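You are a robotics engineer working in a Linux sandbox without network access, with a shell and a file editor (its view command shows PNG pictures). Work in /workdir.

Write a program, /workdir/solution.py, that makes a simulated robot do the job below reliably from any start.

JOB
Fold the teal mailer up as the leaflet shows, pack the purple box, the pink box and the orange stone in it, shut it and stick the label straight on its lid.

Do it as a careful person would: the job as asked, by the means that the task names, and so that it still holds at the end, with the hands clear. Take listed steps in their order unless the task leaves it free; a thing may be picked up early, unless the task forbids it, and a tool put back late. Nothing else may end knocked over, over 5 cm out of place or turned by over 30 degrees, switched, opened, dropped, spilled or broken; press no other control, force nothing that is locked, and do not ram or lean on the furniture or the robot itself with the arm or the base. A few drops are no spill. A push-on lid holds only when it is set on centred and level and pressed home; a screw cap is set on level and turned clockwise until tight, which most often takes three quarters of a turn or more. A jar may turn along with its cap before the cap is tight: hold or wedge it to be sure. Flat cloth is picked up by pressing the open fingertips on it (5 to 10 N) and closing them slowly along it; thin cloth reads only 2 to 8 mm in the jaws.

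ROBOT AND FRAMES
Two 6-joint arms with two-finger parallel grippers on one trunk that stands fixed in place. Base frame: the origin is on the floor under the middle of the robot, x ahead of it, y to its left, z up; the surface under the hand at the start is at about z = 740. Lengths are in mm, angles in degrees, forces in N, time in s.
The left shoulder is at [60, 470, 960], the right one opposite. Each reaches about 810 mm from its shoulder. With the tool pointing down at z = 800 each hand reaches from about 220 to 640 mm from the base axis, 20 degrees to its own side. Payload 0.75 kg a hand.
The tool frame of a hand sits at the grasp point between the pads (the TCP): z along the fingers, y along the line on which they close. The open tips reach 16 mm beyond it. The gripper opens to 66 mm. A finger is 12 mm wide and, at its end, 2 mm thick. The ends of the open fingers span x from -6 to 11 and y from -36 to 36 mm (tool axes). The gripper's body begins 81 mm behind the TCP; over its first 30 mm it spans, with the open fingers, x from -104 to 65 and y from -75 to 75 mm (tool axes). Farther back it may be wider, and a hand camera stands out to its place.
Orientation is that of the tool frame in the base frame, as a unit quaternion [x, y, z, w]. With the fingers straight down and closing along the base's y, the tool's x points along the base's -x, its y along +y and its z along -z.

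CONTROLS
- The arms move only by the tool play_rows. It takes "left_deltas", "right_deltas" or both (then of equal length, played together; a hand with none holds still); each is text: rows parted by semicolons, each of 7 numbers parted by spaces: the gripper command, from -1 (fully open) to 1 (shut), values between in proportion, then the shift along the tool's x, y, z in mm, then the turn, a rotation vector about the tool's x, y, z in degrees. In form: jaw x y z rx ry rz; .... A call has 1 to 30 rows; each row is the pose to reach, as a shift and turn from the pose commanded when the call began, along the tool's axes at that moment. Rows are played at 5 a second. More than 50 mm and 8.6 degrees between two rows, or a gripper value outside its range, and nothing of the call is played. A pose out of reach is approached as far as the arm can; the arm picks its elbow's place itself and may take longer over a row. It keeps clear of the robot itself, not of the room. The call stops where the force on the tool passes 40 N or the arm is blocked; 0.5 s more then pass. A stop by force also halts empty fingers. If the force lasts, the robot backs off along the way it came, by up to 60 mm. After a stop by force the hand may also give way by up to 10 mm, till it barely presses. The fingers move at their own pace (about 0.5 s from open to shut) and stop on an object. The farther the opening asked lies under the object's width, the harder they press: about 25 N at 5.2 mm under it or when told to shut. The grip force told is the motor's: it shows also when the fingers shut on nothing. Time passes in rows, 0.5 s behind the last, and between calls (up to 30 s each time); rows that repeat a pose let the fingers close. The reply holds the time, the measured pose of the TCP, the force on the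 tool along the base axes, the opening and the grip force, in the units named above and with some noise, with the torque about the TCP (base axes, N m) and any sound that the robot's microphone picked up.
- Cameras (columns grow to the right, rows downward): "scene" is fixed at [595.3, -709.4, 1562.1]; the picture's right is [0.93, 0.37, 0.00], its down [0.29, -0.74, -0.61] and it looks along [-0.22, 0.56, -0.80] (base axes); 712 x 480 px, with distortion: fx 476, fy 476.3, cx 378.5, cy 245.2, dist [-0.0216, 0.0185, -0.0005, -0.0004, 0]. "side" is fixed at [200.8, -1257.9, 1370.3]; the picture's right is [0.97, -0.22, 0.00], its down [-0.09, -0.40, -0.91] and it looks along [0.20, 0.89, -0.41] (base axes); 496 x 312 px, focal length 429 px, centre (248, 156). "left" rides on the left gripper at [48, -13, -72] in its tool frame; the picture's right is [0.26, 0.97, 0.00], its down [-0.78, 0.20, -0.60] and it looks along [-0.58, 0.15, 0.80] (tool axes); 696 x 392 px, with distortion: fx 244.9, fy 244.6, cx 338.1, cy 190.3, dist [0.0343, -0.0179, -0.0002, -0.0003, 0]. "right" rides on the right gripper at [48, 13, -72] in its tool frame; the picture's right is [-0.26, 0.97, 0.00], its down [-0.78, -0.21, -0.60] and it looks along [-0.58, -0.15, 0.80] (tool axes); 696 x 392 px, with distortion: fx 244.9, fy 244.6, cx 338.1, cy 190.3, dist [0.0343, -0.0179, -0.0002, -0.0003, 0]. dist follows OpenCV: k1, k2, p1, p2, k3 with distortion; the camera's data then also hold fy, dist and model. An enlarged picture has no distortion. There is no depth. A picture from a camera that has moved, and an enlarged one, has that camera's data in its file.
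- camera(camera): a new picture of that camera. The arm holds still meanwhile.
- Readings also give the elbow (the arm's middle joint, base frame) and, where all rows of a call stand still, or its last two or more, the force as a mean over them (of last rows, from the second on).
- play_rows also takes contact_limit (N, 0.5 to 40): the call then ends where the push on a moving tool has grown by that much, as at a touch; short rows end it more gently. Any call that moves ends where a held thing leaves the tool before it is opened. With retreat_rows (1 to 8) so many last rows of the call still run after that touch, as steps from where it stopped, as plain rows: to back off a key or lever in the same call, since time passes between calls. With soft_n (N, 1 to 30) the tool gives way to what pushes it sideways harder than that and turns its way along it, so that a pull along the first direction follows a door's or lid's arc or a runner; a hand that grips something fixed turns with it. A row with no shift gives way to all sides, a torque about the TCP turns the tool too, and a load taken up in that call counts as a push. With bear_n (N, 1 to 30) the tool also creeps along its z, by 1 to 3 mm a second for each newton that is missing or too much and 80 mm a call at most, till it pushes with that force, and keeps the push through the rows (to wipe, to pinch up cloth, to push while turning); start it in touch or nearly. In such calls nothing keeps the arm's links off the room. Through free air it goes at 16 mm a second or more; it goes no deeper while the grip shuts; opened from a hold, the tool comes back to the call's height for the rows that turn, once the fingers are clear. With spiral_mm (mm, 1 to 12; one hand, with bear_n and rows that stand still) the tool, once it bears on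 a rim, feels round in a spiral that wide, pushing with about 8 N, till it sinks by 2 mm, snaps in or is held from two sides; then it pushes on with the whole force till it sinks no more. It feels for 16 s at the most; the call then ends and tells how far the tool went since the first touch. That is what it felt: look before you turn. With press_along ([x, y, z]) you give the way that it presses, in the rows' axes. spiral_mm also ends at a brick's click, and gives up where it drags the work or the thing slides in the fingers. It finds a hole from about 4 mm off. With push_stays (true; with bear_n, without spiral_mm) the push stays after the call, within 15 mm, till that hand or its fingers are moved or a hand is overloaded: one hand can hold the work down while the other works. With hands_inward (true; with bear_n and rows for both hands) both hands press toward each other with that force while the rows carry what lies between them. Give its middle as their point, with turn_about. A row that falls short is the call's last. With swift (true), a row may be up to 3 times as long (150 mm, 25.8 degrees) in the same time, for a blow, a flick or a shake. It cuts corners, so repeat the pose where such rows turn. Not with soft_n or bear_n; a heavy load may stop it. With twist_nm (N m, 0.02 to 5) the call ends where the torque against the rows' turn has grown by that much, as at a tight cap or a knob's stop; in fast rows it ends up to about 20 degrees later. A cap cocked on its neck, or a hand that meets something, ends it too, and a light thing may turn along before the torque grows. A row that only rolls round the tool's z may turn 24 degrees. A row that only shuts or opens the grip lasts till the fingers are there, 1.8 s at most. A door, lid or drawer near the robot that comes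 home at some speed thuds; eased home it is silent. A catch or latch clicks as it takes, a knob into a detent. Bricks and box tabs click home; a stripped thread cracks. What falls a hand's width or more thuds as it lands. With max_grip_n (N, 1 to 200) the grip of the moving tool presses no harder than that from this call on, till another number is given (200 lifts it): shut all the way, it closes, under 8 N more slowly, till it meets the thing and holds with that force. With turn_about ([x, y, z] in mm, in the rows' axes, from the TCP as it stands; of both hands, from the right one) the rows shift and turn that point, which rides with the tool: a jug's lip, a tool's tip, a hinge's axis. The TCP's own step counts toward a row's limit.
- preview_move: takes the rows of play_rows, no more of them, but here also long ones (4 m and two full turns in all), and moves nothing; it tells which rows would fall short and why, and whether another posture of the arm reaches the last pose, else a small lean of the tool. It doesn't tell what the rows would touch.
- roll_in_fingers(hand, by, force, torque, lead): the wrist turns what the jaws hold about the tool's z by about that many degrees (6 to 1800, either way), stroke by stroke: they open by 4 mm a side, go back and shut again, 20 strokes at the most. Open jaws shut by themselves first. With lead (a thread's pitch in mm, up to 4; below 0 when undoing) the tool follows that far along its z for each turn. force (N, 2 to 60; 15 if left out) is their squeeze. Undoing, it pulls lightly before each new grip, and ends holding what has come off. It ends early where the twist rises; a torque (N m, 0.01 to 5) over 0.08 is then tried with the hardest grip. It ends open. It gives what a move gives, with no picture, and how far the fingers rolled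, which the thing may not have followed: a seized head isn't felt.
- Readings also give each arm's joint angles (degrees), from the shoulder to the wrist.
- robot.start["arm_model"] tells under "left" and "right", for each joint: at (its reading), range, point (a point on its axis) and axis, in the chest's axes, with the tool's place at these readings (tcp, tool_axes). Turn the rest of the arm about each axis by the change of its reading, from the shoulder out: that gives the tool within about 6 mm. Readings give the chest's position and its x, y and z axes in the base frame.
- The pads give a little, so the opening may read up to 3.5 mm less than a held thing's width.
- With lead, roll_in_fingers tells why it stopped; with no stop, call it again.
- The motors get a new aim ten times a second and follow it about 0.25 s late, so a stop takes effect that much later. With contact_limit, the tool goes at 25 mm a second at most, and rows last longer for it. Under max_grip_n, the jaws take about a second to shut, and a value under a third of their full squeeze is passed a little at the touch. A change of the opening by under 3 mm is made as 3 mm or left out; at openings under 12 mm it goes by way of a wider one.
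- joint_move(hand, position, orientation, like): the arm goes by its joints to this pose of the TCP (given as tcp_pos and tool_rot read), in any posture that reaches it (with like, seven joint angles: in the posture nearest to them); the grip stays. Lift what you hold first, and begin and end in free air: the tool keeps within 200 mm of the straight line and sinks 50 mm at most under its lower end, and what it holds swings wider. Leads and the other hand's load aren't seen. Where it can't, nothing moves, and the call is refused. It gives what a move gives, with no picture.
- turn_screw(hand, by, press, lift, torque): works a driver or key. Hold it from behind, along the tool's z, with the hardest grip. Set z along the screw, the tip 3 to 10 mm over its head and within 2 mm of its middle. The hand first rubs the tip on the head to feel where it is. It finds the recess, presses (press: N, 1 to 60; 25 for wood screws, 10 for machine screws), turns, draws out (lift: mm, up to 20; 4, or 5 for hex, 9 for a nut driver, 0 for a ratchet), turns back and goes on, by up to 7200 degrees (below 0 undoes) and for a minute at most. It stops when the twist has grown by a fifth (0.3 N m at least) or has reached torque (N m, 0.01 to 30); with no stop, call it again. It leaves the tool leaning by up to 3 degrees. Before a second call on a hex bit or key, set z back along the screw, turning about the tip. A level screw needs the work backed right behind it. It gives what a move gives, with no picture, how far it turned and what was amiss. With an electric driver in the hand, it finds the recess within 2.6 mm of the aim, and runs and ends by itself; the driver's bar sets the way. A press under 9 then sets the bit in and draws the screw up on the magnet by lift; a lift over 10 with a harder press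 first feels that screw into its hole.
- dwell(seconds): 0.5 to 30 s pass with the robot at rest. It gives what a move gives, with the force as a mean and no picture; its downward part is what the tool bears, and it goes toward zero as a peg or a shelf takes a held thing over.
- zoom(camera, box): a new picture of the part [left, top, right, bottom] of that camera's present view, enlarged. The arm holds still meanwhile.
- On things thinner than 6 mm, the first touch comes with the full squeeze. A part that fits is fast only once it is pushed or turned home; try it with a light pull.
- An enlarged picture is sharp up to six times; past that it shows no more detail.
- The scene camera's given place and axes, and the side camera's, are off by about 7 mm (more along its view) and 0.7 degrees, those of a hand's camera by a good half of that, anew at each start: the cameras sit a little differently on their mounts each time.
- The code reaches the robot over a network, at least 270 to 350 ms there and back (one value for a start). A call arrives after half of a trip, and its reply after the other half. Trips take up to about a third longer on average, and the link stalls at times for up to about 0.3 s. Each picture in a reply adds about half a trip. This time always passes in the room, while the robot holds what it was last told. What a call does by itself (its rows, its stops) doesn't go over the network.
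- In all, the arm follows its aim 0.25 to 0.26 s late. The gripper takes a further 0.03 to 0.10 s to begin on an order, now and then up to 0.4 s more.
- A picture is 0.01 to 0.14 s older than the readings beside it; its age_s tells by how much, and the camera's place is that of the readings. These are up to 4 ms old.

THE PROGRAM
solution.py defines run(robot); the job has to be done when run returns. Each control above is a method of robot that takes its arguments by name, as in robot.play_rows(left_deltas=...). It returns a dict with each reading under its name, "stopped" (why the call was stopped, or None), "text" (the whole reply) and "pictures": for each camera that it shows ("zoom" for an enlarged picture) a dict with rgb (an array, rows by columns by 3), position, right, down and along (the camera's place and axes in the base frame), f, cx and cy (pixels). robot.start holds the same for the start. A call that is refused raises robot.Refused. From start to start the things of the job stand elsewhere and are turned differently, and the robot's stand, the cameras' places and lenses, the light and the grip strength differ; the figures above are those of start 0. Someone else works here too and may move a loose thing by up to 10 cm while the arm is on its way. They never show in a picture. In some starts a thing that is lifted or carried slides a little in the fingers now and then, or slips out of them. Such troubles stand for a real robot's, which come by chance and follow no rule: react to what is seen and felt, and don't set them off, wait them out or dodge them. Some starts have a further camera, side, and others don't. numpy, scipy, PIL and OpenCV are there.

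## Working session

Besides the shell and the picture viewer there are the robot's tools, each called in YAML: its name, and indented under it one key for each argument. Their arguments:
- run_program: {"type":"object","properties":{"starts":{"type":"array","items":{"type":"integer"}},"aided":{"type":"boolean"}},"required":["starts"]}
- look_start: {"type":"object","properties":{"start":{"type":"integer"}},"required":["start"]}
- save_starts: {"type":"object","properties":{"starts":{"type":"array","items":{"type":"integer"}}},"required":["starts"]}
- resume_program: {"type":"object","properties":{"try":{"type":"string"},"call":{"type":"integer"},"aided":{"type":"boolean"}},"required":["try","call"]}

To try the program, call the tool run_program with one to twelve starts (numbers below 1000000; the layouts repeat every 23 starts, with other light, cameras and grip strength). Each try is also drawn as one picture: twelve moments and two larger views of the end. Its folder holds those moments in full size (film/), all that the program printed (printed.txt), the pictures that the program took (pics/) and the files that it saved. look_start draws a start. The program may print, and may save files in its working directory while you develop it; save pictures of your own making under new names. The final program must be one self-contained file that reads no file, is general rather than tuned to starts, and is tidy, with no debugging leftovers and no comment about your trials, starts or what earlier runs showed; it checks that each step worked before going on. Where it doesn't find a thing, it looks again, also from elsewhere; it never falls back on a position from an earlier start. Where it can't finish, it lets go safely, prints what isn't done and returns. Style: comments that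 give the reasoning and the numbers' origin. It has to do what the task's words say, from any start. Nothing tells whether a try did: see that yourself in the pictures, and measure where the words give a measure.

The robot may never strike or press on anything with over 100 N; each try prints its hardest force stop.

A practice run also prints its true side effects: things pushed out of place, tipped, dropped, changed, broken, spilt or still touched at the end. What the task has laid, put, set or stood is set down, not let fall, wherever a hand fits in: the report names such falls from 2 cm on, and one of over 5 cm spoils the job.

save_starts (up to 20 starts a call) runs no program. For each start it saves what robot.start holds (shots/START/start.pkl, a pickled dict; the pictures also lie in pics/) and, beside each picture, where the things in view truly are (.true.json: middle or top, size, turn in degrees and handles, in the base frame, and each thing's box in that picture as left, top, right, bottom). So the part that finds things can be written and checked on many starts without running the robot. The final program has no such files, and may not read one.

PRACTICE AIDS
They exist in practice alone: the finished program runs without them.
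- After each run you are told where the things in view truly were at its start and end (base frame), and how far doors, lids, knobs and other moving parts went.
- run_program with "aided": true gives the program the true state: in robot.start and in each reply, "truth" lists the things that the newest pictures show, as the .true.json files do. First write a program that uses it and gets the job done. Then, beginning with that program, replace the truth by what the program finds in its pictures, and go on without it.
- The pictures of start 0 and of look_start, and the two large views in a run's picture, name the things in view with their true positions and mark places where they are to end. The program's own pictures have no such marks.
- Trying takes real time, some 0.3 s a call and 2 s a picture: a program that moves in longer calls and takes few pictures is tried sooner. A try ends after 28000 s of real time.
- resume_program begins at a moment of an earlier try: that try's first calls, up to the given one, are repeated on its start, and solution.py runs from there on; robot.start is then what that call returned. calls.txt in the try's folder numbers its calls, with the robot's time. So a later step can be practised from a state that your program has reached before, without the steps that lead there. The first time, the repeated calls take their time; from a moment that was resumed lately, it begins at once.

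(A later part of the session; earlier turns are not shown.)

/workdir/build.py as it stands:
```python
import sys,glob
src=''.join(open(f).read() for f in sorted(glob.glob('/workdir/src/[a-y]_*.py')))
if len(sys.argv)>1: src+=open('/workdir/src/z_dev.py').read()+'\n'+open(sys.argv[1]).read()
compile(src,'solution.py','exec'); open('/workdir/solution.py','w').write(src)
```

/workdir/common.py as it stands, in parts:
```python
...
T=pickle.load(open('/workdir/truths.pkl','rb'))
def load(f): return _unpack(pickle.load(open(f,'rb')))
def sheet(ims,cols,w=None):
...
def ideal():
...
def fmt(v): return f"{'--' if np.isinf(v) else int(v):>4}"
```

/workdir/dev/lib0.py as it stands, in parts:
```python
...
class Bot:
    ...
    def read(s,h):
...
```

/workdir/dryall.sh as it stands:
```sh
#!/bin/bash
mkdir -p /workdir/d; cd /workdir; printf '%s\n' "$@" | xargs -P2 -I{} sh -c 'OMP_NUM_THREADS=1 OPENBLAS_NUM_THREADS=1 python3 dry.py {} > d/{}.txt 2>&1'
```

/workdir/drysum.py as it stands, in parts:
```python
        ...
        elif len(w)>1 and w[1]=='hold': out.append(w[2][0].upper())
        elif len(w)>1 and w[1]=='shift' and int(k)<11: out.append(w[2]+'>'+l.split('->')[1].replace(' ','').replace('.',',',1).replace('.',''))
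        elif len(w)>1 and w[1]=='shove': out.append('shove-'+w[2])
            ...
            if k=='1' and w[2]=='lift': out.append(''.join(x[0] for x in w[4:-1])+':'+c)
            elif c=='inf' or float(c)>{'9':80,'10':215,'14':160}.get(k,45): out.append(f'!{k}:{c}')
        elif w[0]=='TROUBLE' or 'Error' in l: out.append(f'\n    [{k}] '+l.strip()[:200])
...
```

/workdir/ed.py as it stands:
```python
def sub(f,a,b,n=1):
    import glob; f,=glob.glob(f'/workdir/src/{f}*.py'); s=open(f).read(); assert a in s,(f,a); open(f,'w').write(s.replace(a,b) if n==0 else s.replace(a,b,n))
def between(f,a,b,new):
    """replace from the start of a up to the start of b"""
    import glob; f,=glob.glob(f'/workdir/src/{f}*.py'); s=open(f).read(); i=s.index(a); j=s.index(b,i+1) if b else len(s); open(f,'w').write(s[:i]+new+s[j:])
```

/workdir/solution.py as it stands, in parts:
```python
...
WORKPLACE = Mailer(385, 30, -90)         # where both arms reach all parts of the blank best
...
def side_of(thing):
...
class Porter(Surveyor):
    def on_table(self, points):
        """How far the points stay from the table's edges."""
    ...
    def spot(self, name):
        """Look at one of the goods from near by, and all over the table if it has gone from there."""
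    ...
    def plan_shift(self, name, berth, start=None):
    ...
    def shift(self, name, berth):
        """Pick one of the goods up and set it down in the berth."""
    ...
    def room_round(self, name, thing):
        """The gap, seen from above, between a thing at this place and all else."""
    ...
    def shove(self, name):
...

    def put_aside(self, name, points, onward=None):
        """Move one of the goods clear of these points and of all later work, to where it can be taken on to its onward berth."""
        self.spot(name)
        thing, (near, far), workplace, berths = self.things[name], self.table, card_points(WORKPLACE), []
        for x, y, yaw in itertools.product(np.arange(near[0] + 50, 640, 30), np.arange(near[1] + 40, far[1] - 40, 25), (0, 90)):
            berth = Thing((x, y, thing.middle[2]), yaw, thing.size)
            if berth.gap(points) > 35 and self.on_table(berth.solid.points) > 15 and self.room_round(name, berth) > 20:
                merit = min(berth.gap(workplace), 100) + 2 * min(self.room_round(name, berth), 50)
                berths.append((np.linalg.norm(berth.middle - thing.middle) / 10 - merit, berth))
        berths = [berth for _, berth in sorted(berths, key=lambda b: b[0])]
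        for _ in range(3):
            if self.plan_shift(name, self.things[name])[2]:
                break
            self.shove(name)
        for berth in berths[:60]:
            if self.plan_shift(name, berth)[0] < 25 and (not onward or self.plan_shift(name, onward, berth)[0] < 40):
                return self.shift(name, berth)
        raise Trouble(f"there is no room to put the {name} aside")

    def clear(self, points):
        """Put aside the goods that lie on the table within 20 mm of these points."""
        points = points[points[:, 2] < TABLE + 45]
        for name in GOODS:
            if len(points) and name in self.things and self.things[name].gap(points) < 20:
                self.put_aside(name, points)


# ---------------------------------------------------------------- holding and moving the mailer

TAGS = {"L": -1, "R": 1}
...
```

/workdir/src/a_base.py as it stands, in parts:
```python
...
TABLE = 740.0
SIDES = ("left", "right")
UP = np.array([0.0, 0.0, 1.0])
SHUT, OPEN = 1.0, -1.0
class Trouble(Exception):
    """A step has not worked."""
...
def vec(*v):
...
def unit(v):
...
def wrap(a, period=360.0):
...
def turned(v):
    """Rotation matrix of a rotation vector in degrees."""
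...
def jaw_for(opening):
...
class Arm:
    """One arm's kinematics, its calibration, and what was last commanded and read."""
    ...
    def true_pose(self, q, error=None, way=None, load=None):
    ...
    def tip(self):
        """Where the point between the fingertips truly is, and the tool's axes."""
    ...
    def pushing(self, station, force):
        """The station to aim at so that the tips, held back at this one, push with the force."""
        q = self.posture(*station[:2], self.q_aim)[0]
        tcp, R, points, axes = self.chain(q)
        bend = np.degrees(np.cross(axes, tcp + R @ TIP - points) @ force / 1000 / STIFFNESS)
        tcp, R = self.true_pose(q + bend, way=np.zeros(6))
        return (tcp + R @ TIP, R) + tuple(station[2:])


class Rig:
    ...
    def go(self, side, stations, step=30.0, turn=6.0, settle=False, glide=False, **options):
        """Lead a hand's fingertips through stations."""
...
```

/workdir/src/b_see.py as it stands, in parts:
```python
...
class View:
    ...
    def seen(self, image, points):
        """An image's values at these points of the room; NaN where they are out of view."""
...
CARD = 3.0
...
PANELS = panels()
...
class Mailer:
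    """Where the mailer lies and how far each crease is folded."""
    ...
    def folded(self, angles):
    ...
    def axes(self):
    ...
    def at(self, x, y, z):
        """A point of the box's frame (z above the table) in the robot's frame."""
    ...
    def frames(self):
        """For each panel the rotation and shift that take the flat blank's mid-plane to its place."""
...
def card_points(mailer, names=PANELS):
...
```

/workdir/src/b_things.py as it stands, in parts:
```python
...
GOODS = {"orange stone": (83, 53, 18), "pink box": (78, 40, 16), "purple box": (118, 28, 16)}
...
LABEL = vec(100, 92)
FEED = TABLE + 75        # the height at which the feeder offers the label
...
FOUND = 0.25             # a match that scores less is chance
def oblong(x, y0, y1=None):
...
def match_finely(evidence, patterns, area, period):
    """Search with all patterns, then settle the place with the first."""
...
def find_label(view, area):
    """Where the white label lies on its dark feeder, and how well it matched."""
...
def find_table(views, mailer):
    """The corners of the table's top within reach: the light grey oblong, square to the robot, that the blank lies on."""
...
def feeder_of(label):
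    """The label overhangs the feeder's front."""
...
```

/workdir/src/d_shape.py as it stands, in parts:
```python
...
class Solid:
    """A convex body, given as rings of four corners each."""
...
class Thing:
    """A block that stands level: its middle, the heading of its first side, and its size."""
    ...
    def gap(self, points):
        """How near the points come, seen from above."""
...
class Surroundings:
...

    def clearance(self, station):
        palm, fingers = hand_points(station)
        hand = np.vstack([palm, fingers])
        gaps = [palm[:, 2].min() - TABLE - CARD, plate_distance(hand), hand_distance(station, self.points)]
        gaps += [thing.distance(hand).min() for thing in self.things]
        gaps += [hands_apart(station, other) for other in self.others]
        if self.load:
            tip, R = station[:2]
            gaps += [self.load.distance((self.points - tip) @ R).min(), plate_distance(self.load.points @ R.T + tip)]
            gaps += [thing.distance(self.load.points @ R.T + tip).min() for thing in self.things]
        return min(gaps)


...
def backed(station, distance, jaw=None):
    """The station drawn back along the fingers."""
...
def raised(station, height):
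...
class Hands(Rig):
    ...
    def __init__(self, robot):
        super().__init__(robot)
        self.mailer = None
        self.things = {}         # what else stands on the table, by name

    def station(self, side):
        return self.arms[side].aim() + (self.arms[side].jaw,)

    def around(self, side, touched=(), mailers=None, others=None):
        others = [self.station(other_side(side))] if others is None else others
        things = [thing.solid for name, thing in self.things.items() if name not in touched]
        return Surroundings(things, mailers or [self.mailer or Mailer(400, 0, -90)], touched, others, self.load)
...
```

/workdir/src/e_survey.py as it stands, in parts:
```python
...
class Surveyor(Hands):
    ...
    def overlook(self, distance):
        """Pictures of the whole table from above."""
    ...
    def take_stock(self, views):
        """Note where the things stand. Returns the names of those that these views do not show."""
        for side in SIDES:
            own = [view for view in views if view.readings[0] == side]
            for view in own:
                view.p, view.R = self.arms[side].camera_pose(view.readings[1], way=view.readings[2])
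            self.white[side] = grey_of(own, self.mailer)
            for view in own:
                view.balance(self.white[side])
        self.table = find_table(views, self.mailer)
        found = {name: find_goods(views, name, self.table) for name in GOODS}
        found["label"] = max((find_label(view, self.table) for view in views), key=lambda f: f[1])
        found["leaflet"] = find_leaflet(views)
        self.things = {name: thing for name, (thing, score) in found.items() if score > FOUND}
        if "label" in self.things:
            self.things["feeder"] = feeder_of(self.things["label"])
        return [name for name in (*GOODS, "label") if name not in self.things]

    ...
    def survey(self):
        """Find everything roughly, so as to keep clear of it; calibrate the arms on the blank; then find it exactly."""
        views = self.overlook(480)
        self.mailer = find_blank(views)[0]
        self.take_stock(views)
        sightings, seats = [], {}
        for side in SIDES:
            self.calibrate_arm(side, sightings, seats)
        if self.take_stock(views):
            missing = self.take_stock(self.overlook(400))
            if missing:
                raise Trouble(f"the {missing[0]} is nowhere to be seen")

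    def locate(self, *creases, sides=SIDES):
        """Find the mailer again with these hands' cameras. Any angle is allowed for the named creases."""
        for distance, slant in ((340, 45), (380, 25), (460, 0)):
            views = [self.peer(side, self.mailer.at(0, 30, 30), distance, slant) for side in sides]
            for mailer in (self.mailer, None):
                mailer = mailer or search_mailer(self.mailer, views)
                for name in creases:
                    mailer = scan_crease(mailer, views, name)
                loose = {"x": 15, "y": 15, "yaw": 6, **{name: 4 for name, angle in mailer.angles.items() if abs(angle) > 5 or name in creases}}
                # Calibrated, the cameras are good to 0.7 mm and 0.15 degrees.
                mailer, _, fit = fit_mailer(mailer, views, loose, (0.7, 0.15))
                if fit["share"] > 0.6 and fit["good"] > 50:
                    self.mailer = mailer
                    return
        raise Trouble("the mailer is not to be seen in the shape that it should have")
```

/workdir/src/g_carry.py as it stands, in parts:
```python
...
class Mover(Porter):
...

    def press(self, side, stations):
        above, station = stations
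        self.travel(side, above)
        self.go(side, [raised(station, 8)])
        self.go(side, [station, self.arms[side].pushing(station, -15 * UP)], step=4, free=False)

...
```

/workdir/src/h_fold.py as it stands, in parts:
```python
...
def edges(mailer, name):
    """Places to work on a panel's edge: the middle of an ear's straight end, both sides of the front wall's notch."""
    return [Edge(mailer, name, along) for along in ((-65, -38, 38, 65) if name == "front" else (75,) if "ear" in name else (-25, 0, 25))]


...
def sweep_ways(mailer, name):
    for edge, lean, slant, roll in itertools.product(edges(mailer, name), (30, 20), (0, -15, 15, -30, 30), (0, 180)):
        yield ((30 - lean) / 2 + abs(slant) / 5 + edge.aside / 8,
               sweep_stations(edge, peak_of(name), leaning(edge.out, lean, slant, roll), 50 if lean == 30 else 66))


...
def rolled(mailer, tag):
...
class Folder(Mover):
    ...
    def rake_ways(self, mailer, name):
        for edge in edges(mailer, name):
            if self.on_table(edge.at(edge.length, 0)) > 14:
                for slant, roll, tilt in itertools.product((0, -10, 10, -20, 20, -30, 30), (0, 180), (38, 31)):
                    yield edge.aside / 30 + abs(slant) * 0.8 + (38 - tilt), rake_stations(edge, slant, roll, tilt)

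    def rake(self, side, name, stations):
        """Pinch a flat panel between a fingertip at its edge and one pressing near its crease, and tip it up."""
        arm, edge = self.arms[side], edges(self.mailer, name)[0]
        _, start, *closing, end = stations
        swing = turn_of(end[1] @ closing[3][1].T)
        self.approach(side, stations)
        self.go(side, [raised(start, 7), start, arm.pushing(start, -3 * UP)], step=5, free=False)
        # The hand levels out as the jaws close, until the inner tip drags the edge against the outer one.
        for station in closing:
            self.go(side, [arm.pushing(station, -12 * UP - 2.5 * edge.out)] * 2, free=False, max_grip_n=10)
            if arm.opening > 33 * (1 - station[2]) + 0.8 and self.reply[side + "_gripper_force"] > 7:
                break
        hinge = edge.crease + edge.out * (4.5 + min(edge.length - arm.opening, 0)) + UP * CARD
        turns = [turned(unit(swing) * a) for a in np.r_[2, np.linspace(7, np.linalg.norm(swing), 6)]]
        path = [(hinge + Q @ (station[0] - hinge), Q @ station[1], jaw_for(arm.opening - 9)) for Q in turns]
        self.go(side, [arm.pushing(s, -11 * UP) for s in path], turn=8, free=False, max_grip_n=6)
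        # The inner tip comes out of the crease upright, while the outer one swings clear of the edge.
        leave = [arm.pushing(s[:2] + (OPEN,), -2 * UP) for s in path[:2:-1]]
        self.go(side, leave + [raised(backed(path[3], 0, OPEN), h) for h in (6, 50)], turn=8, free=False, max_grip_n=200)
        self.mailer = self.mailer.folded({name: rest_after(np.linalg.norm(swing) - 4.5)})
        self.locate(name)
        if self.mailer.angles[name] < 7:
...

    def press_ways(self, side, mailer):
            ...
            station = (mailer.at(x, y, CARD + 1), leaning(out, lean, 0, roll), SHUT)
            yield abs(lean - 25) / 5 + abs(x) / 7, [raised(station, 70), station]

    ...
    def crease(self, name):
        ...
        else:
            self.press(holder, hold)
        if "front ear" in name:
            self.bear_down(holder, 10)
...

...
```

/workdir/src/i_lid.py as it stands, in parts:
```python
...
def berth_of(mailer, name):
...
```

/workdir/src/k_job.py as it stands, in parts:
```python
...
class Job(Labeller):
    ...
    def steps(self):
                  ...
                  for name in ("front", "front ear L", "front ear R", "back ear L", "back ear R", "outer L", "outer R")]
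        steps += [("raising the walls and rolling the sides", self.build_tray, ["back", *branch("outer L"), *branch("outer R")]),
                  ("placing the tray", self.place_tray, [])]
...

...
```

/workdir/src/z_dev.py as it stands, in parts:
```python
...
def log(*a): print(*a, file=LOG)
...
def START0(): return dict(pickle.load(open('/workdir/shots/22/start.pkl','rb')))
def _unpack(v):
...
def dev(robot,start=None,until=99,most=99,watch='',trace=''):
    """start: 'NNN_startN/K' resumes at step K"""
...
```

View /workdir/m.png

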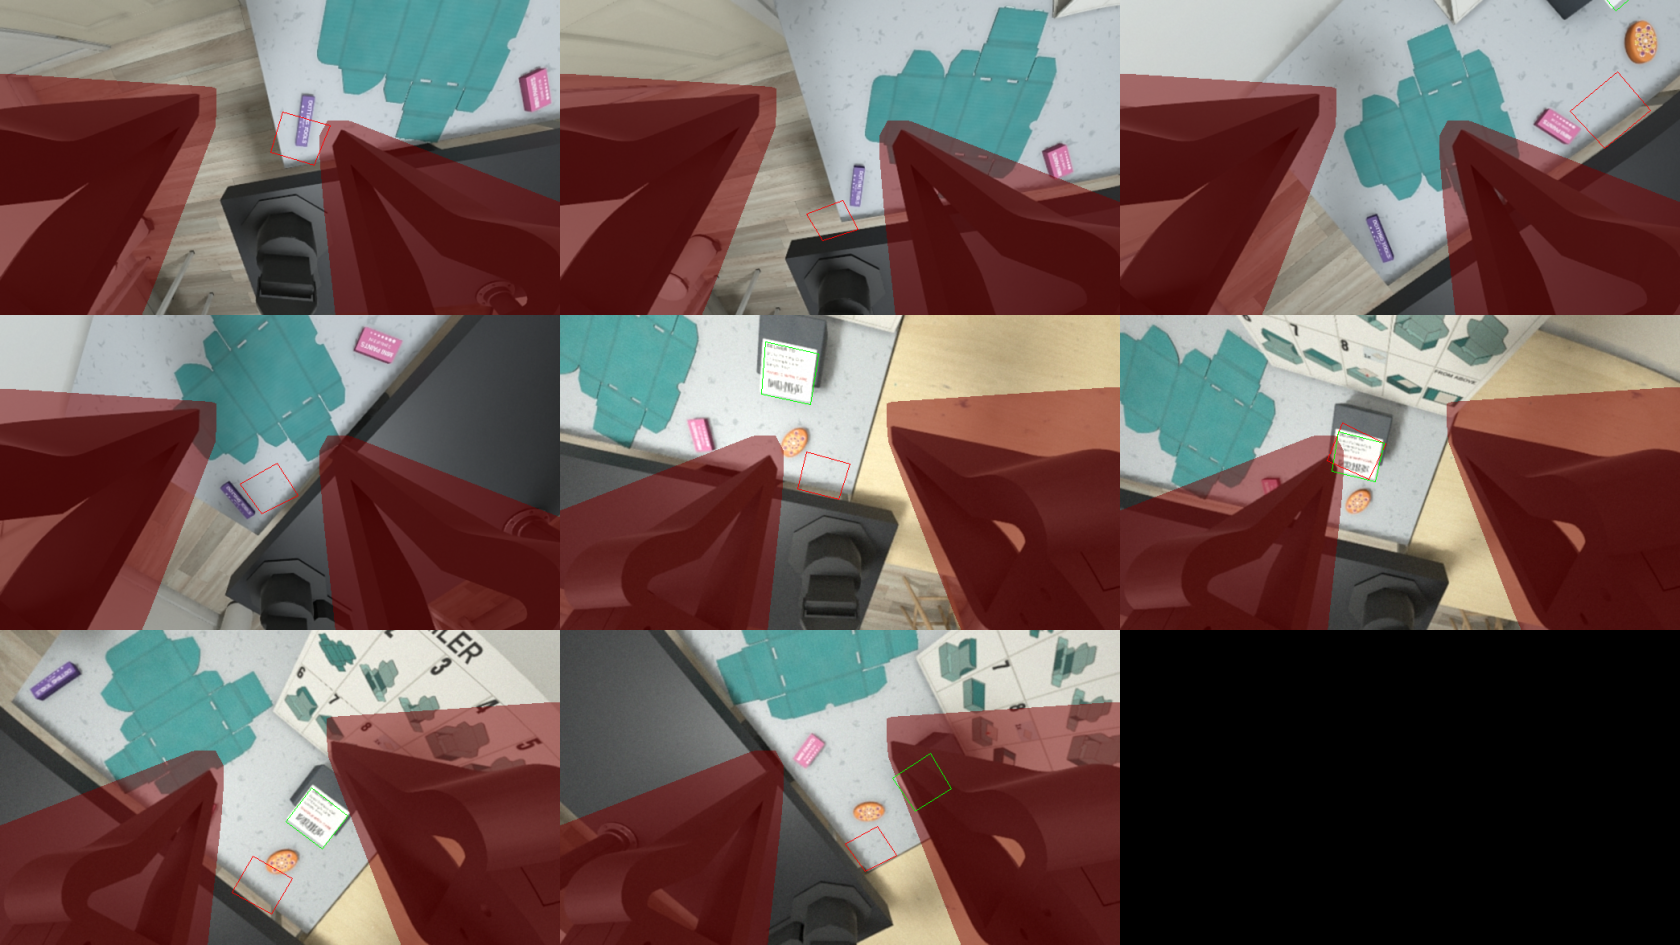

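```bash
cd /workdir && cat > /tmp/e.py <<'EOF'
from ed import *
between('b_things','def find_label','def find_leaflet','''def find_label(view, area):
    """Where the white label lies on its dark feeder, and how well it matched."""
    light = np.where(view.fingers, 0, np.clip(np.log((view.bright + 1) / 170) / 0.35, -1.5, 1.5))

    def evidence(points):
        return np.nan_to_num(view.seen(light, points + UP * FEED))

    # The feeder shows 10 mm wide on both sides of the label and 50 mm behind it. Each side has to stand out against it.
    sides = [[(-1, oblong(3.5, -8, 46) + (s * 55, 0)), (1, oblong(3.5, -8, 46) + (s * 45, 0))] for s in (1, -1)]
    back = [(-1, oblong(46, 50, 80)), (1, oblong(46, 12, 42))]
    whole = [(-1, oblong(58, -10, 54)), (1, oblong(*LABEL / 2)), (0.1, oblong(43, 39))]
    score, place, yaw = match_finely(evidence, [whole, back] + sides, area, 360)
    return Thing((*place, FEED - 3), yaw, (*LABEL, 8)), score


''')
EOF
PYTHONPATH=. python3 /tmp/e.py
cat > t1.py <<'EOF'
exec(open('common.py').read())
A={s:Arm(s,START0()) for s in SIDES}
for f in sys.argv[1:]:
  if 'survey' in f:
    D=pickle.load(open(f,'rb')); V=[]
    for c,k,_ in D['cal']:
        if c=='right': v=_unpack(dict(k,readings=(c,),white=1.0)); V.append(v)
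    V=V[-3:]+V[:2]; t=D['truth']['label']; tab=((180,-600),(800,450))
  else:
    D=load(f); V=D['views']; t=D['truth']['label']; tab=find_table(V,D['mailer'])
  out=[]
  for v in V:
    th,sc=find_label(v,tab); e=np.linalg.norm((th.middle-t['centre'])[:2])
    out.append(f"{'T' if e<30 else 'f'}{sc:.2f}"+(f"({e:.0f},{wrap(th.yaw-t['yaw']):.0f})" if e<30 else ''))
  print(f[5:16],*out)
EOF
python3 t1.py runs/084_start*/v/0050_stock.pkl runs/081_*/survey.pkl
```

```text
084_start1/ f0.16 f0.26 f0.17 f0.12 T0.38(20,2) T0.68(5,0) T0.89(8,0) f0.20
084_start15 f0.20 f0.21 f0.29 f0.13 T0.42(6,-0) T0.90(8,1) T0.31(12,90) f0.29
084_start2/ f0.23 f0.19 f0.20 f0.27 T0.66(7,0) T0.35(19,-18) T0.80(8,0) f0.31Traceback (most recent call last):
  File "/workdir/t1.py", line 13, in <module>
    th,sc=find_label(v,tab); e=np.linalg.norm((th.middle-t['centre'])[:2])
          ~~~~~~~~~~^^^^^^^
  File "sol", line 793, in find_label
AttributeError: 'dict' object has no attribute 'fingers'
```

```bash
cd /workdir && python3 - <<'EOF'
import pickle,glob
D=pickle.load(open(glob.glob('runs/081_*/survey.pkl')[0],'rb')); print({k:type(v) for k,v in D['cal'][0][1].items()})
EOF
sed -i "s/v=_unpack(dict(k,readings=(c,),white=1.0))/v=_unpack(dict(k,png=cv2.imencode('.png',k['rgb'])[1],readings=(c,),white=1.0))/" t1.py; python3 t1.py runs/081_*/survey.pkl
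```

```text
{'rgb': <class 'numpy.ndarray'>, 'p': <class 'numpy.ndarray'>, 'R': <class 'numpy.ndarray'>, 'f': <class 'numpy.ndarray'>, 'centre': <class 'numpy.ndarray'>, 'dist': <class 'numpy.ndarray'>}
081_start23 f0.38 T0.78(15,-0) T0.53(17,-90) f0.48 f0.14
081_start24 f0.31 f0.25 f0.22 f0.26 f0.17
081_start25 f0.30 T0.33(7,0) f0.26 f0.35 f0.19
081_start26 f0.30 T0.28(12,-90) T0.58(8,0) f0.27 f0.23
081_start27 T0.80(3,0) T0.76(5,0) T0.86(5,0) f0.40 f0.17
081_start28 f0.24 T0.92(6,1) T0.50(6,-179) f0.30 f0.15
081_start29 T0.38(8,-180) T0.62(9,0) f0.24 f0.29 f0.13
081_start30 T0.42(18,3) T0.60(7,0) f0.33 f0.30 f0.33
081_start31 f0.49 T0.46(13,10) f0.41 f0.39 f0.18
081_start32 T0.19(1,180) T0.67(0,2) T0.35(6,-90) f0.20 f0.14
081_start33 f0.26 T0.69(5,0) f0.31 T0.63(3,0) f0.28
081_start34 f0.31 f0.37 f0.29 T0.70(5,-1) f0.28
```

```bash
cd /workdir && cat > /tmp/e.py <<'EOF'
from ed import *
sub('b_things','''    score, place, yaw = match_finely(evidence, [whole, back] + sides, area, 360)
    return Thing((*place, FEED - 3), yaw, (*LABEL, 8)), score
''','''    score, place, yaw = match_finely(evidence, [whole, back] + sides, area, 360)
    # Other edges between light and dark reach 0.4 where the label reaches 0.6 to 0.9.
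    return Thing((*place, FEED - 3), yaw, (*LABEL, 8)), score - 0.25
''')
sub('e_','''        self.things = {name: thing for name, (thing, score) in found.items() if score > FOUND}
''','''        self.things.update({name: thing for name, (thing, score) in found.items() if score > FOUND})
''')
between('e_','        if self.take_stock(views):','    def locate','''        self.things = {}
        missing = self.take_stock(views)
        for distance in (400, 540):
            missing = missing and self.take_stock(self.overlook(distance))
        if missing:
            raise Trouble(f"the {missing[0]} is nowhere to be seen")

''')
between('h_','        # The hand levels out as the jaws close','        # The inner tip comes out','''        # The hand levels out as the jaws close, until the inner tip drags the edge against the outer one.
        # Friction alone then lifts the edge: under 10 N it slips on the pad, over that it rides off the tip.
        for station in closing:
            self.go(side, [arm.pushing(station, -19 * UP - 2.5 * edge.out)] * 2, free=False, max_grip_n=10)
            if arm.opening > 33 * (1 - station[2]) + 0.8 and self.reply[side + "_gripper_force"] > 7:
                break
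        hinge = edge.crease + edge.out * (4.5 + min(edge.length - arm.opening, 0)) + UP * CARD
        turns = [turned(unit(swing) * a) for a in np.r_[0, 0, 2, np.linspace(7, np.linalg.norm(swing), 6)]]
        path = [(hinge + Q @ (station[0] - hinge), Q @ station[1], jaw_for(arm.opening - 9)) for Q in turns]
        self.go(side, [arm.pushing(s, -19 * UP) for s in path], turn=8, free=False)
''')
sub('h_','for s in path[:2:-1]]','for s in path[:4:-1]]')
sub('h_','backed(path[3], 0, OPEN)','backed(path[5], 0, OPEN)')
EOF
PYTHONPATH=. python3 /tmp/e.py
cat > x.py <<'EOF'
def run(robot): dev(robot, start='082_start22/1', until=3, most=1, watch='sweep', trace='rake')
EOF
python3 build.py x.py
```

```text
(no output)
```

resume_program:
  try: "082_start22"
  call: 50
  aided: true

```text
start 22: the program ran to its end; ended at 364 s after 95 calls; force stops 0; side effects: none; picture: runs/085_start22/film.png
truly, at the start (base frame, mm): teal mailer middle [352.0, -22.0, 741.0], turned -92.0 degrees; purple box middle [481.0, 242.0, 748.0], turned -166.0 degrees; teal mailer inside top [356.0, -22.0, 743.0], turned -92.0 degrees; pink box middle [259.0, -388.0, 748.0], turned -93.0 degrees; orange stone middle [404.0, -512.0, 749.0], turned -100.0 degrees; label middle [342.0, -363.0, 815.0], turned -90.0 degrees; label feeder middle [379.0, -364.0, 777.0], turned -90.0 degrees; teal mailer right inner wall middle [347.0, -209.0, 741.0], turned to 0.0 degrees (shut 90.0, open 0.0); teal mailer front wall middle [271.0, -20.0, 741.0], turned to -0.0 degrees (shut 90.0, open 0.0); teal mailer right wall top middle [348.0, -177.0, 741.0], turned to 0.0 degrees (shut 90.0, open 0.0); teal mailer left front ear middle [275.0, 93.0, 741.0], turned to -0.0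 degrees (shut 90.0, open 0.0); teal mailer left outer wall middle [355.0, 100.0, 741.0], turned to -0.0 degrees (shut 90.0, open 0.0); teal mailer right outer wall middle [349.0, -145.0, 741.0], turned to -0.0 degrees (shut 90.0, open 0.0); teal mailer left wall top middle [356.0, 133.0, 741.0], turned to 0.0 degrees (shut 90.0, open 0.0); teal mailer right front ear middle [269.0, -133.0, 741.0], turned to -0.0 degrees (shut 90.0, open 0.0); teal mailer back wall middle [434.0, -24.0, 741.0], turned to -0.0 degrees (shut 90.0, open 0.0)
truly, at the end (base frame, mm): teal mailer middle [435.0, 58.0, 741.0], turned -75.0 degrees; purple box middle [589.0, 293.0, 748.0], turned -178.0 degrees; teal mailer inside top [438.0, 59.0, 743.0], turned -75.0 degrees; pink box middle [259.0, -388.0, 748.0], turned -93.0 degrees; orange stone middle [404.0, -512.0, 749.0], turned -100.0 degrees; label middle [342.0, -363.0, 815.0], turned -90.0 degrees; teal mailer left front ear middle [331.0, 146.0, 755.0], turned to 1.0 degrees (shut 90.0, open 0.0); teal mailer right front ear middle [390.0, -71.0, 755.0], turned to 0.0 degrees (shut 90.0, open 0.0); teal mailer left wall top middle [394.0, 207.0, 742.0], turned to 0.2 degrees (shut 90.0, open 0.0); teal mailer left inner wall middle [385.0, 238.0, 742.0], turned to 0.1 degrees (shut 90.0, open 0.0); teal mailer left outer wall middle [402.0, 176.0, 742.0], turned to 0.4 degrees (shut 90.0, open 0.0); teal mailer front wall middle [360.0, 37.0, 756.0], turned to 29.5 degrees (shut 90.0, open 0.0); teal mailer right outer wall middle [467.0, -61.0, 742.0], turned to 0.1 degrees (shut 90.0, open 0.0); teal mailer right wall top middle [475.0, -92.0, 742.0], turned to -0.0 degrees (shut 90.0, open 0.0); teal mailer right inner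 wall middle [484.0, -122.0, 742.0], turned to -0.0 degrees (shut 90.0, open 0.0); teal mailer left back ear middle [482.0, 188.0, 742.0], turned to 0.6 degrees (shut 90.0, open 0.0)
truly, parts that move: teal mailer right inner wall turns from 90 (shut) to 0 (open) degrees: 0 at the start, 0 to 0 on the way, -0 at the end; teal mailer front wall turns from 90 (shut) to 0 (open) degrees: -0 at the start, -0 to 58.8 on the way, 29.5 at the end; teal mailer right wall top turns from 90 (shut) to 0 (open) degrees: 0 at the start, 0 to 0 on the way, -0 at the end; teal mailer left front ear turns from 90 (shut) to 0 (open) degrees: -0 at the start, -0 to 1 on the way, 1 at the end; teal mailer left outer wall turns from 90 (shut) to 0 (open) degrees: -0 at the start, -0 to 0.7 on the way, 0.4 at the end; teal mailer right outer wall turns from 90 (shut) to 0 (open) degrees: -0 at the start, -0 to 0.1 on the way, 0.1 at the end; teal mailer left wall top turns from 90 (shut) to 0 (open) degrees: 0 at the start, 0 to 0.2 on the way, 0.2 at the end; teal mailer right front ear turns from 90 (shut) to 0 (open) degrees: -0 at the start, -0 to -0 on the way, 0 at the end
While folding the front: the front has not stayed up.
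```

```bash
cd /workdir && ./L 4 450
```

```text
/workdir/runs/085_start22
STEP 1 @52 lifting the blank's first edge t=134 cpu=0
    52 plan lift the back ear R 18r
    55 rake6 r A [144.3  72.8  -0.3] B [78.4 72.6  2.9] lag [-1.5 -0.6  3. ] F [ 3. -4. 14.] o 66.0 0.1
    56 rake10 r A [144.   72.8  -0.3] B [79.7 72.8  2.7] lag [-3.7 13.7 19.8] F [ 4.  0. 24.] o 64.4 4.0
    57 rake10 r A [141.9  72.   -0.4] B [80.  72.2  2.5] lag [-6.  13.  19.9] F [ 1.  1. 23.] o 62.0 1.0
    58 rake10 r A [141.2  71.8  -0.3] B [80.1 72.   2.7] lag [-7.8 12.8 20. ] F [-6.  7. 11.] o 61.2 8.3
    59 rake16 r A [131.9  70.7  29.6] B [80.6 71.1  3.4] lag [-5.5 10.7 23.2] F [ 4. -1. 24.] o 57.6 8.3
    60 rake19 r A [146.8  74.1  65.8] B [83.4 74.1 48.8] lag [ 0.1 -0.9 -3.2] F [-1.  1. -3.] o 65.6 0.1
    64 loc (351,-23,-91) d3 e(-0.6,-0.4,0.8) 513:0.95 beR15/14
    64 plan fold the back ear R 3r
    70 sweep10 r A [144.2  73.    1.1] B [101.2  73.3  25.7] lag [ 1.6 -1.8 -2.5] F [ 2. -3.  2.] o 49.6 0.1
         {'beR': 14}
    73 sweep12 r A [132.4  73.2   2. ] B [89.2 73.5 26.8] lag [ 2.4 -0.  -2.2] F [ 3. -4.  2.] o 49.8 0.2
         {'beR': 15}
    75 sweep16 r A [59.  75.7 10.9] B [16.1 75.9 35.6] lag [ 2.9  0.9 -2. ] F [ 4. -4.  2.] o 49.6 0.1
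         {'beR': 168}
    77 sweep20 r A [96.3 72.6 95.4] B [ 53.2  72.7 119.9] lag [ 0.8 -2.3 -3.5] F [-1.  1. -4.] o 49.6 0.0
         {'beR': 90}
    84 loc (352,-24,-91) d1 e(-0.7,1.0,-0.4) 521:0.95 beR92/90
STEP 2 @84 folding the front t=0 cpu=3
    84 carry (352,-24,-91) -> (405,60,-90)
    87 rec purple box 2 (array([0.2, 4.2, 0. ]), np.float64(1.0))
    87 shift purple box [481. 246.] -> [592. 297.]
    89 rec purple box 13 (array([11.2,  5.5,  0. ]), np.float64(-1.0))
    91 rec purple box 8 (array([3.3, 4.2, 0. ]), np.float64(-1.0))
    107 hold right [88. 80. 33.] 1.8
    113 loc (409,63,-90) d5 e(-0.4,2.0,-0.3) 518:0.93 
    113 plan lift the front 106l 27l
    116 rake6 l A [ -37.2 -116.5    0.3] B [-37.4 -50.5   3.5] lag [ 2.5 -0.5  3. ] F [-0. -0. 12.] o 66.0 0.1
    117 rake10 l A [ -37.4 -116.5   -0.1] B [-37.3 -53.3   2.9] lag [16.1 -1.7 17.1] F [ 1. -4. 24.] o 63.2 0.1
    118 rake10 l A [ -37.8 -115.6    0. ] B [-37.3 -54.5   2.7] lag [15.8 -0.4 17.2] F [-1. -4. 27.] o 61.2 5.8
    119 rake10 l A [ -37.8 -113.8    0.6] B [-37.1 -54.8   3.2] lag [15.9  1.9 17.8] F [-1. -4. 24.] o 59.0 2.7
    120 rake10 l A [ -37.6 -113.3    0.5] B [-36.9 -54.6   3.3] lag [16.1  3.7 17.9] F [-0. -3. 26.] o 58.8 8.4
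    121 rake16 l A [ -39.5 -102.8   35.2] B [-38.8 -55.    3.8] lag [15.4 -0.4 22.5] F [-1. -4. 23.] o 57.2 7.6
    122 rake19 l A [ -37.6 -119.    69.4] B [-37.8 -56.2  49. ] lag [ 0.3 -0.8 -2.5] F [ 0.  0. -3.] o 66.0 0.2
    126 loc (408,62,-90) d1 e(0.1,1.4,-0.2) 516:0.94 fr11/13
    126 plan fold the front 25r
    132 sweep10 r A [  63.9 -114.3    3.9] B [ 70.4 -71.2  28. ] lag [ 1.2 -0.6 -0.4] F [ 4. -1.  4.] o 49.8 0.0
         {'fr': 13}
    134 sweep12 r A [  65.6 -103.8    4. ] B [ 70.8 -60.4  28.7] lag [ -3.7 -12.9  -1.8] F [10. -9.  8.] o 50.2 1.0
         {'fr': 13}
    136 sweep16 r A [ 63.1 -33.3  24.9] B [67.9 11.  49. ] lag [ -2.7 -13.5  -4.5] F [ 7. -8.  2.] o 50.6 1.9
         {'fr': 59}
    138 sweep20 r A [ 66.3 -72.5 101.2] B [ 72.6 -29.3 125. ] lag [ 1.2 -0.6 -2.9] F [ 1.  1. -3.] o 49.8 0.1
         {'fr': 30}
    144 loc (433,59,-75) d25 e(-2.0,0.8,0.1) 516:0.80 fr30/30
  TROUBLE 144 the front has not stayed up ['crease']
While folding the front: the front has not stayed up.
```

View /workdir/m.png

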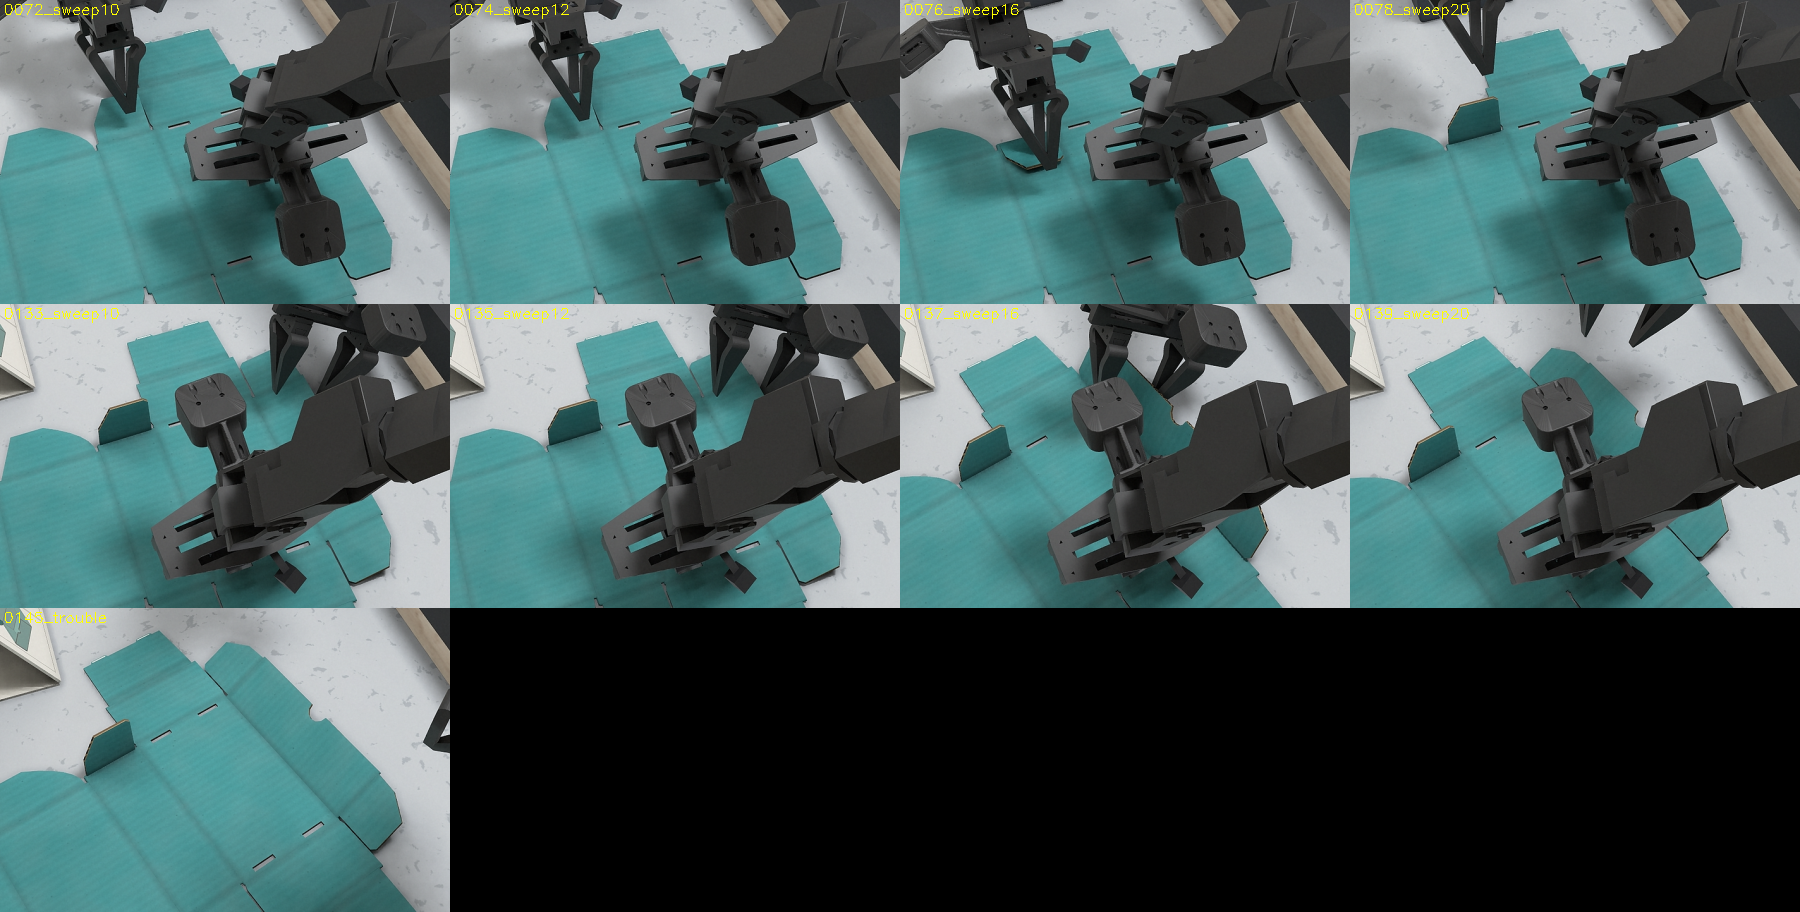

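```bash
cd /workdir && cat > /tmp/e.py <<'EOF'
from ed import *
sub('g_','''    def press(self, side, stations):
        above, station = stations''','''    def press(self, side, stations, force=-15 * UP):
        above, station = stations''')
sub('g_','pushing(station, -15 * UP)','pushing(station, force)')
sub('h_','''            self.press(holder, hold)
''','''            # The table's friction has to take up the push, which grows with the length of the crease.
            edge = edges(self.mailer, name)[0]
            self.press(holder, hold, edge.out * edge.width / 80 - UP * (12 + edge.width / 18))
''')
sub('h_','((-65, -38, 38, 65) if name','((-65, -42, -20, 20, 42, 65) if name')
sub('h_','edge.aside / 8,','edge.aside / 6,')
sub('h_','abs(x) / 7, [raised(station, 70)','abs(x) / 5, [raised(station, 70)')
sub('h_','edge.aside / 30 + abs(slant)','abs(edge.aside - 42) * (name == "front") / 20 + abs(slant)')
EOF
PYTHONPATH=. python3 /tmp/e.py
cat >> common.py <<'EOF'
ROOMS=pickle.load(open('/workdir/rooms2.pkl','rb'))
def layout(L):
    J=ideal(); t=T[L]; m=t['teal mailer']; J.mailer=Mailer(*m['centre'][:2],m['yaw']); mid,near,far=ROOMS[L]; J.table=(vec(*near),vec(800,far))
    J.things={n:Thing(t[n]['centre'],t[n]['yaw']+90*('stone' in n),s) for n,s in GOODS.items()}
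    l=J.things['label']=Thing((*t['label']['centre'][:2],FEED-3),t['label']['yaw'],(*LABEL,8)); J.things['feeder']=feeder_of(l)
    foot=vec(mid[0]-88,mid[1],TABLE); lf=Thing((*mid,872),-90,(426,200,265))
    lf.solid=Solid([[foot+lf.axes@vec(*c,z) for c in oblong(213,y,188)] for y,z in ((-12,0),(122,268))]); J.things['leaflet']=lf
    return J
def plan_view(J,extra=(),k=0.6):
    im=np.full((int(750*k),int(1300*k),3),255,np.uint8); P=lambda p: np.round(np.c_[(600-p[:,1])*k,(880-p[:,0])*k]).astype(np.int32)
    n,f=J.table; cv2.polylines(im,[P(np.array([n,(n[0],f[1]),f,(f[0],n[1])]))],True,(150,150,150))
    for nm,t in J.things.items(): cv2.polylines(im,[cv2.convexHull(P(t.solid.points))],True,(255,120,0) if nm in GOODS else (0,0,0),2)
    for m in [J.mailer,*extra]:
        for nm,(R,t) in m.frames().items(): cv2.polylines(im,[P(np.c_[PANELS[nm][3],np.zeros(len(PANELS[nm][3]))]@R.T+t)],True,(0,150,150) if m is J.mailer else (0,0,255))
    return im
EOF
cat > t3.py <<'EOF'
exec(open('common.py').read())
ims=[]
for L in (5,8,6,4):
    J=layout(L); ims.append(plan_view(J,[Mailer(380,120,-102)] if L==5 else []))
    print(L,[(n[:4],fmt(J.plan_shift(n,J.things[n])[0])) for n in GOODS])
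J=layout(8)
for p in ((380,30),(380,90),(355,120),(355,-30)):
    J.mailer=rolled(rolled(Mailer(*p,-90).folded({'back':90}),'L'),'R'); n='orange stone'; print(p,J.plan_shift(n,J.things[n])[0],J.plan_shift(n,berth_of(J.mailer,n))[0])
print(J.arms['left'].limits.T)
sheet(ims,2)
EOF
python3 t3.py
```

```text
5 [('oran', '   4'), ('pink', '   0'), ('purp', '   0')]
8 [('oran', '  28'), ('pink', '   0'), ('purp', '   0')]
6 [('oran', '   0'), ('pink', '   0'), ('purp', '   0')]
4 [('oran', '   0'), ('pink', '  --'), ('purp', '   1')]
(380, 30) inf inf
(380, 90) 34.158628888290046 inf
(355, 120) 28.143650434341165 inf
(355, -30) 46.174410600030924 inf
[[-172. -101.    5. -172. -102. -172.]
 [ 172.   67.  175.  172.  123.  172.]]
```

View /workdir/m.png

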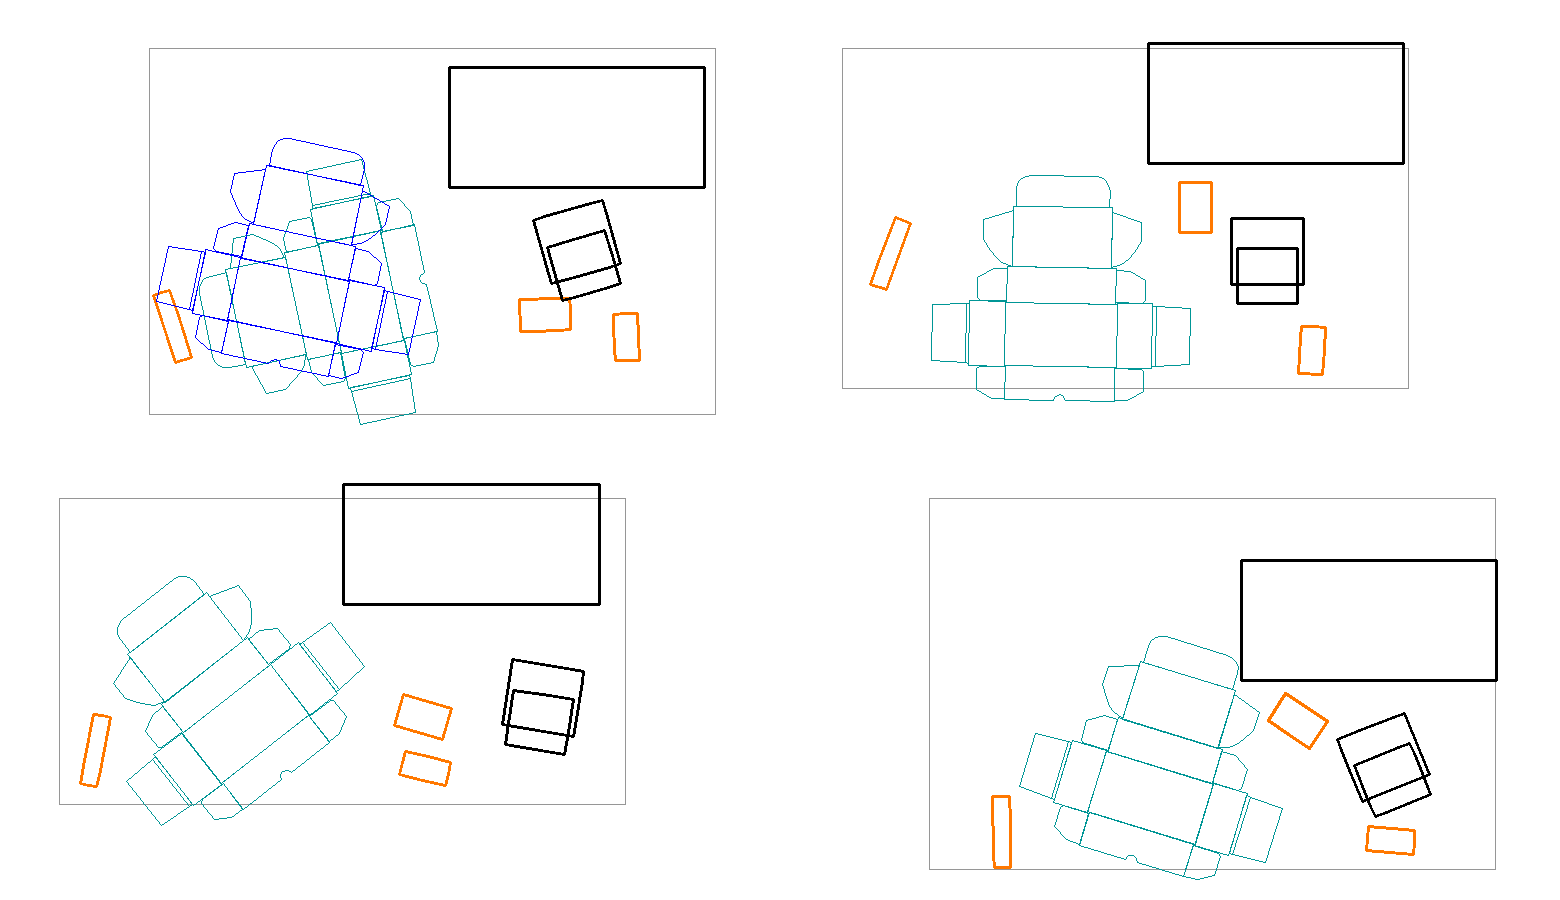

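```bash
cd /workdir && cat > /tmp/e.py <<'EOF'
from ed import *
sub('a_','self.true_pose(q + bend, way','self.true_pose(np.clip(q + bend, *(self.limits + [3, -3]).T), way')
between('f_','    def put_aside','    def clear','''    def put_aside(self, name, points, onward=None):
        """Move one of the goods clear of these points and of all later work, to where it can be taken on to its onward berth."""
        self.spot(name)
        for _ in range(3):
            _, side, stations = self.plan_shift(name, self.things[name])
            if stations:
                break
            self.shove(name)
        thing, (near, far), workplace, berths = self.things[name], self.table, card_points(WORKPLACE), []
        for x, y, yaw in itertools.product(np.arange(near[0] + 35, 680, 25), np.arange(near[1] + 30, far[1] - 29, 25), (0, 90)):
            berth = Thing((x, y, thing.middle[2]), yaw, thing.size)
            within_reach = any(np.linalg.norm(berth.middle - self.arms[s].points[1]) < 660 for s in {side, side_of(thing)})
            if within_reach and berth.gap(points) > 30 and self.on_table(berth.solid.points) > 10 and self.room_round(name, berth) > 20:
                merit = min(berth.gap(workplace), 100) + 2 * min(self.room_round(name, berth), 50) + min(self.on_table(berth.solid.points), 30)
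                berths.append((np.linalg.norm(berth.middle - thing.middle) / 10 - merit, berth))
        # A hold that is tight where the thing lies is so for every berth.
        enough = self.plan_shift(name, thing)[0] + 15
        for _, berth in sorted(berths, key=lambda b: b[0])[:100]:
            if self.plan_shift(name, berth)[0] < enough and self.plan_shift(name, onward or berth, berth)[0] < (40 if onward else 10):
                return self.shift(name, berth)
        raise Trouble(f"there is no room to put the {name} aside")

    def fetch(self):
        """Bring goods out of tight spots, as the upright lid will make them harder still to get at."""
        for name in GOODS:
            if self.plan_shift(name, self.things[name])[0] > 12:
                self.put_aside(name, card_points(self.mailer))

''')
sub('k_','''        steps += [("raising the walls''','''        steps += [("fetching the goods", self.fetch, []),
                  ("raising the walls''')
EOF
PYTHONPATH=. python3 /tmp/e.py; sed -i "s/{'9':80,'10':215,'14':160}/{'10':80,'11':215,'15':160}/; s/int(k)<11/int(k)<12/" drysum.py; rm d/*; (nohup ./dryall.sh 5 6 8 4 22 0 1 2 3 7 9 10 11 12 13 14 15 16 17 18 19 20 21 > /dev/null 2>&1 &)
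cat > x.py <<'EOF'
def run(robot): dev(robot, most=3)
EOF
python3 build.py x.py
```

```text
(no output)
```

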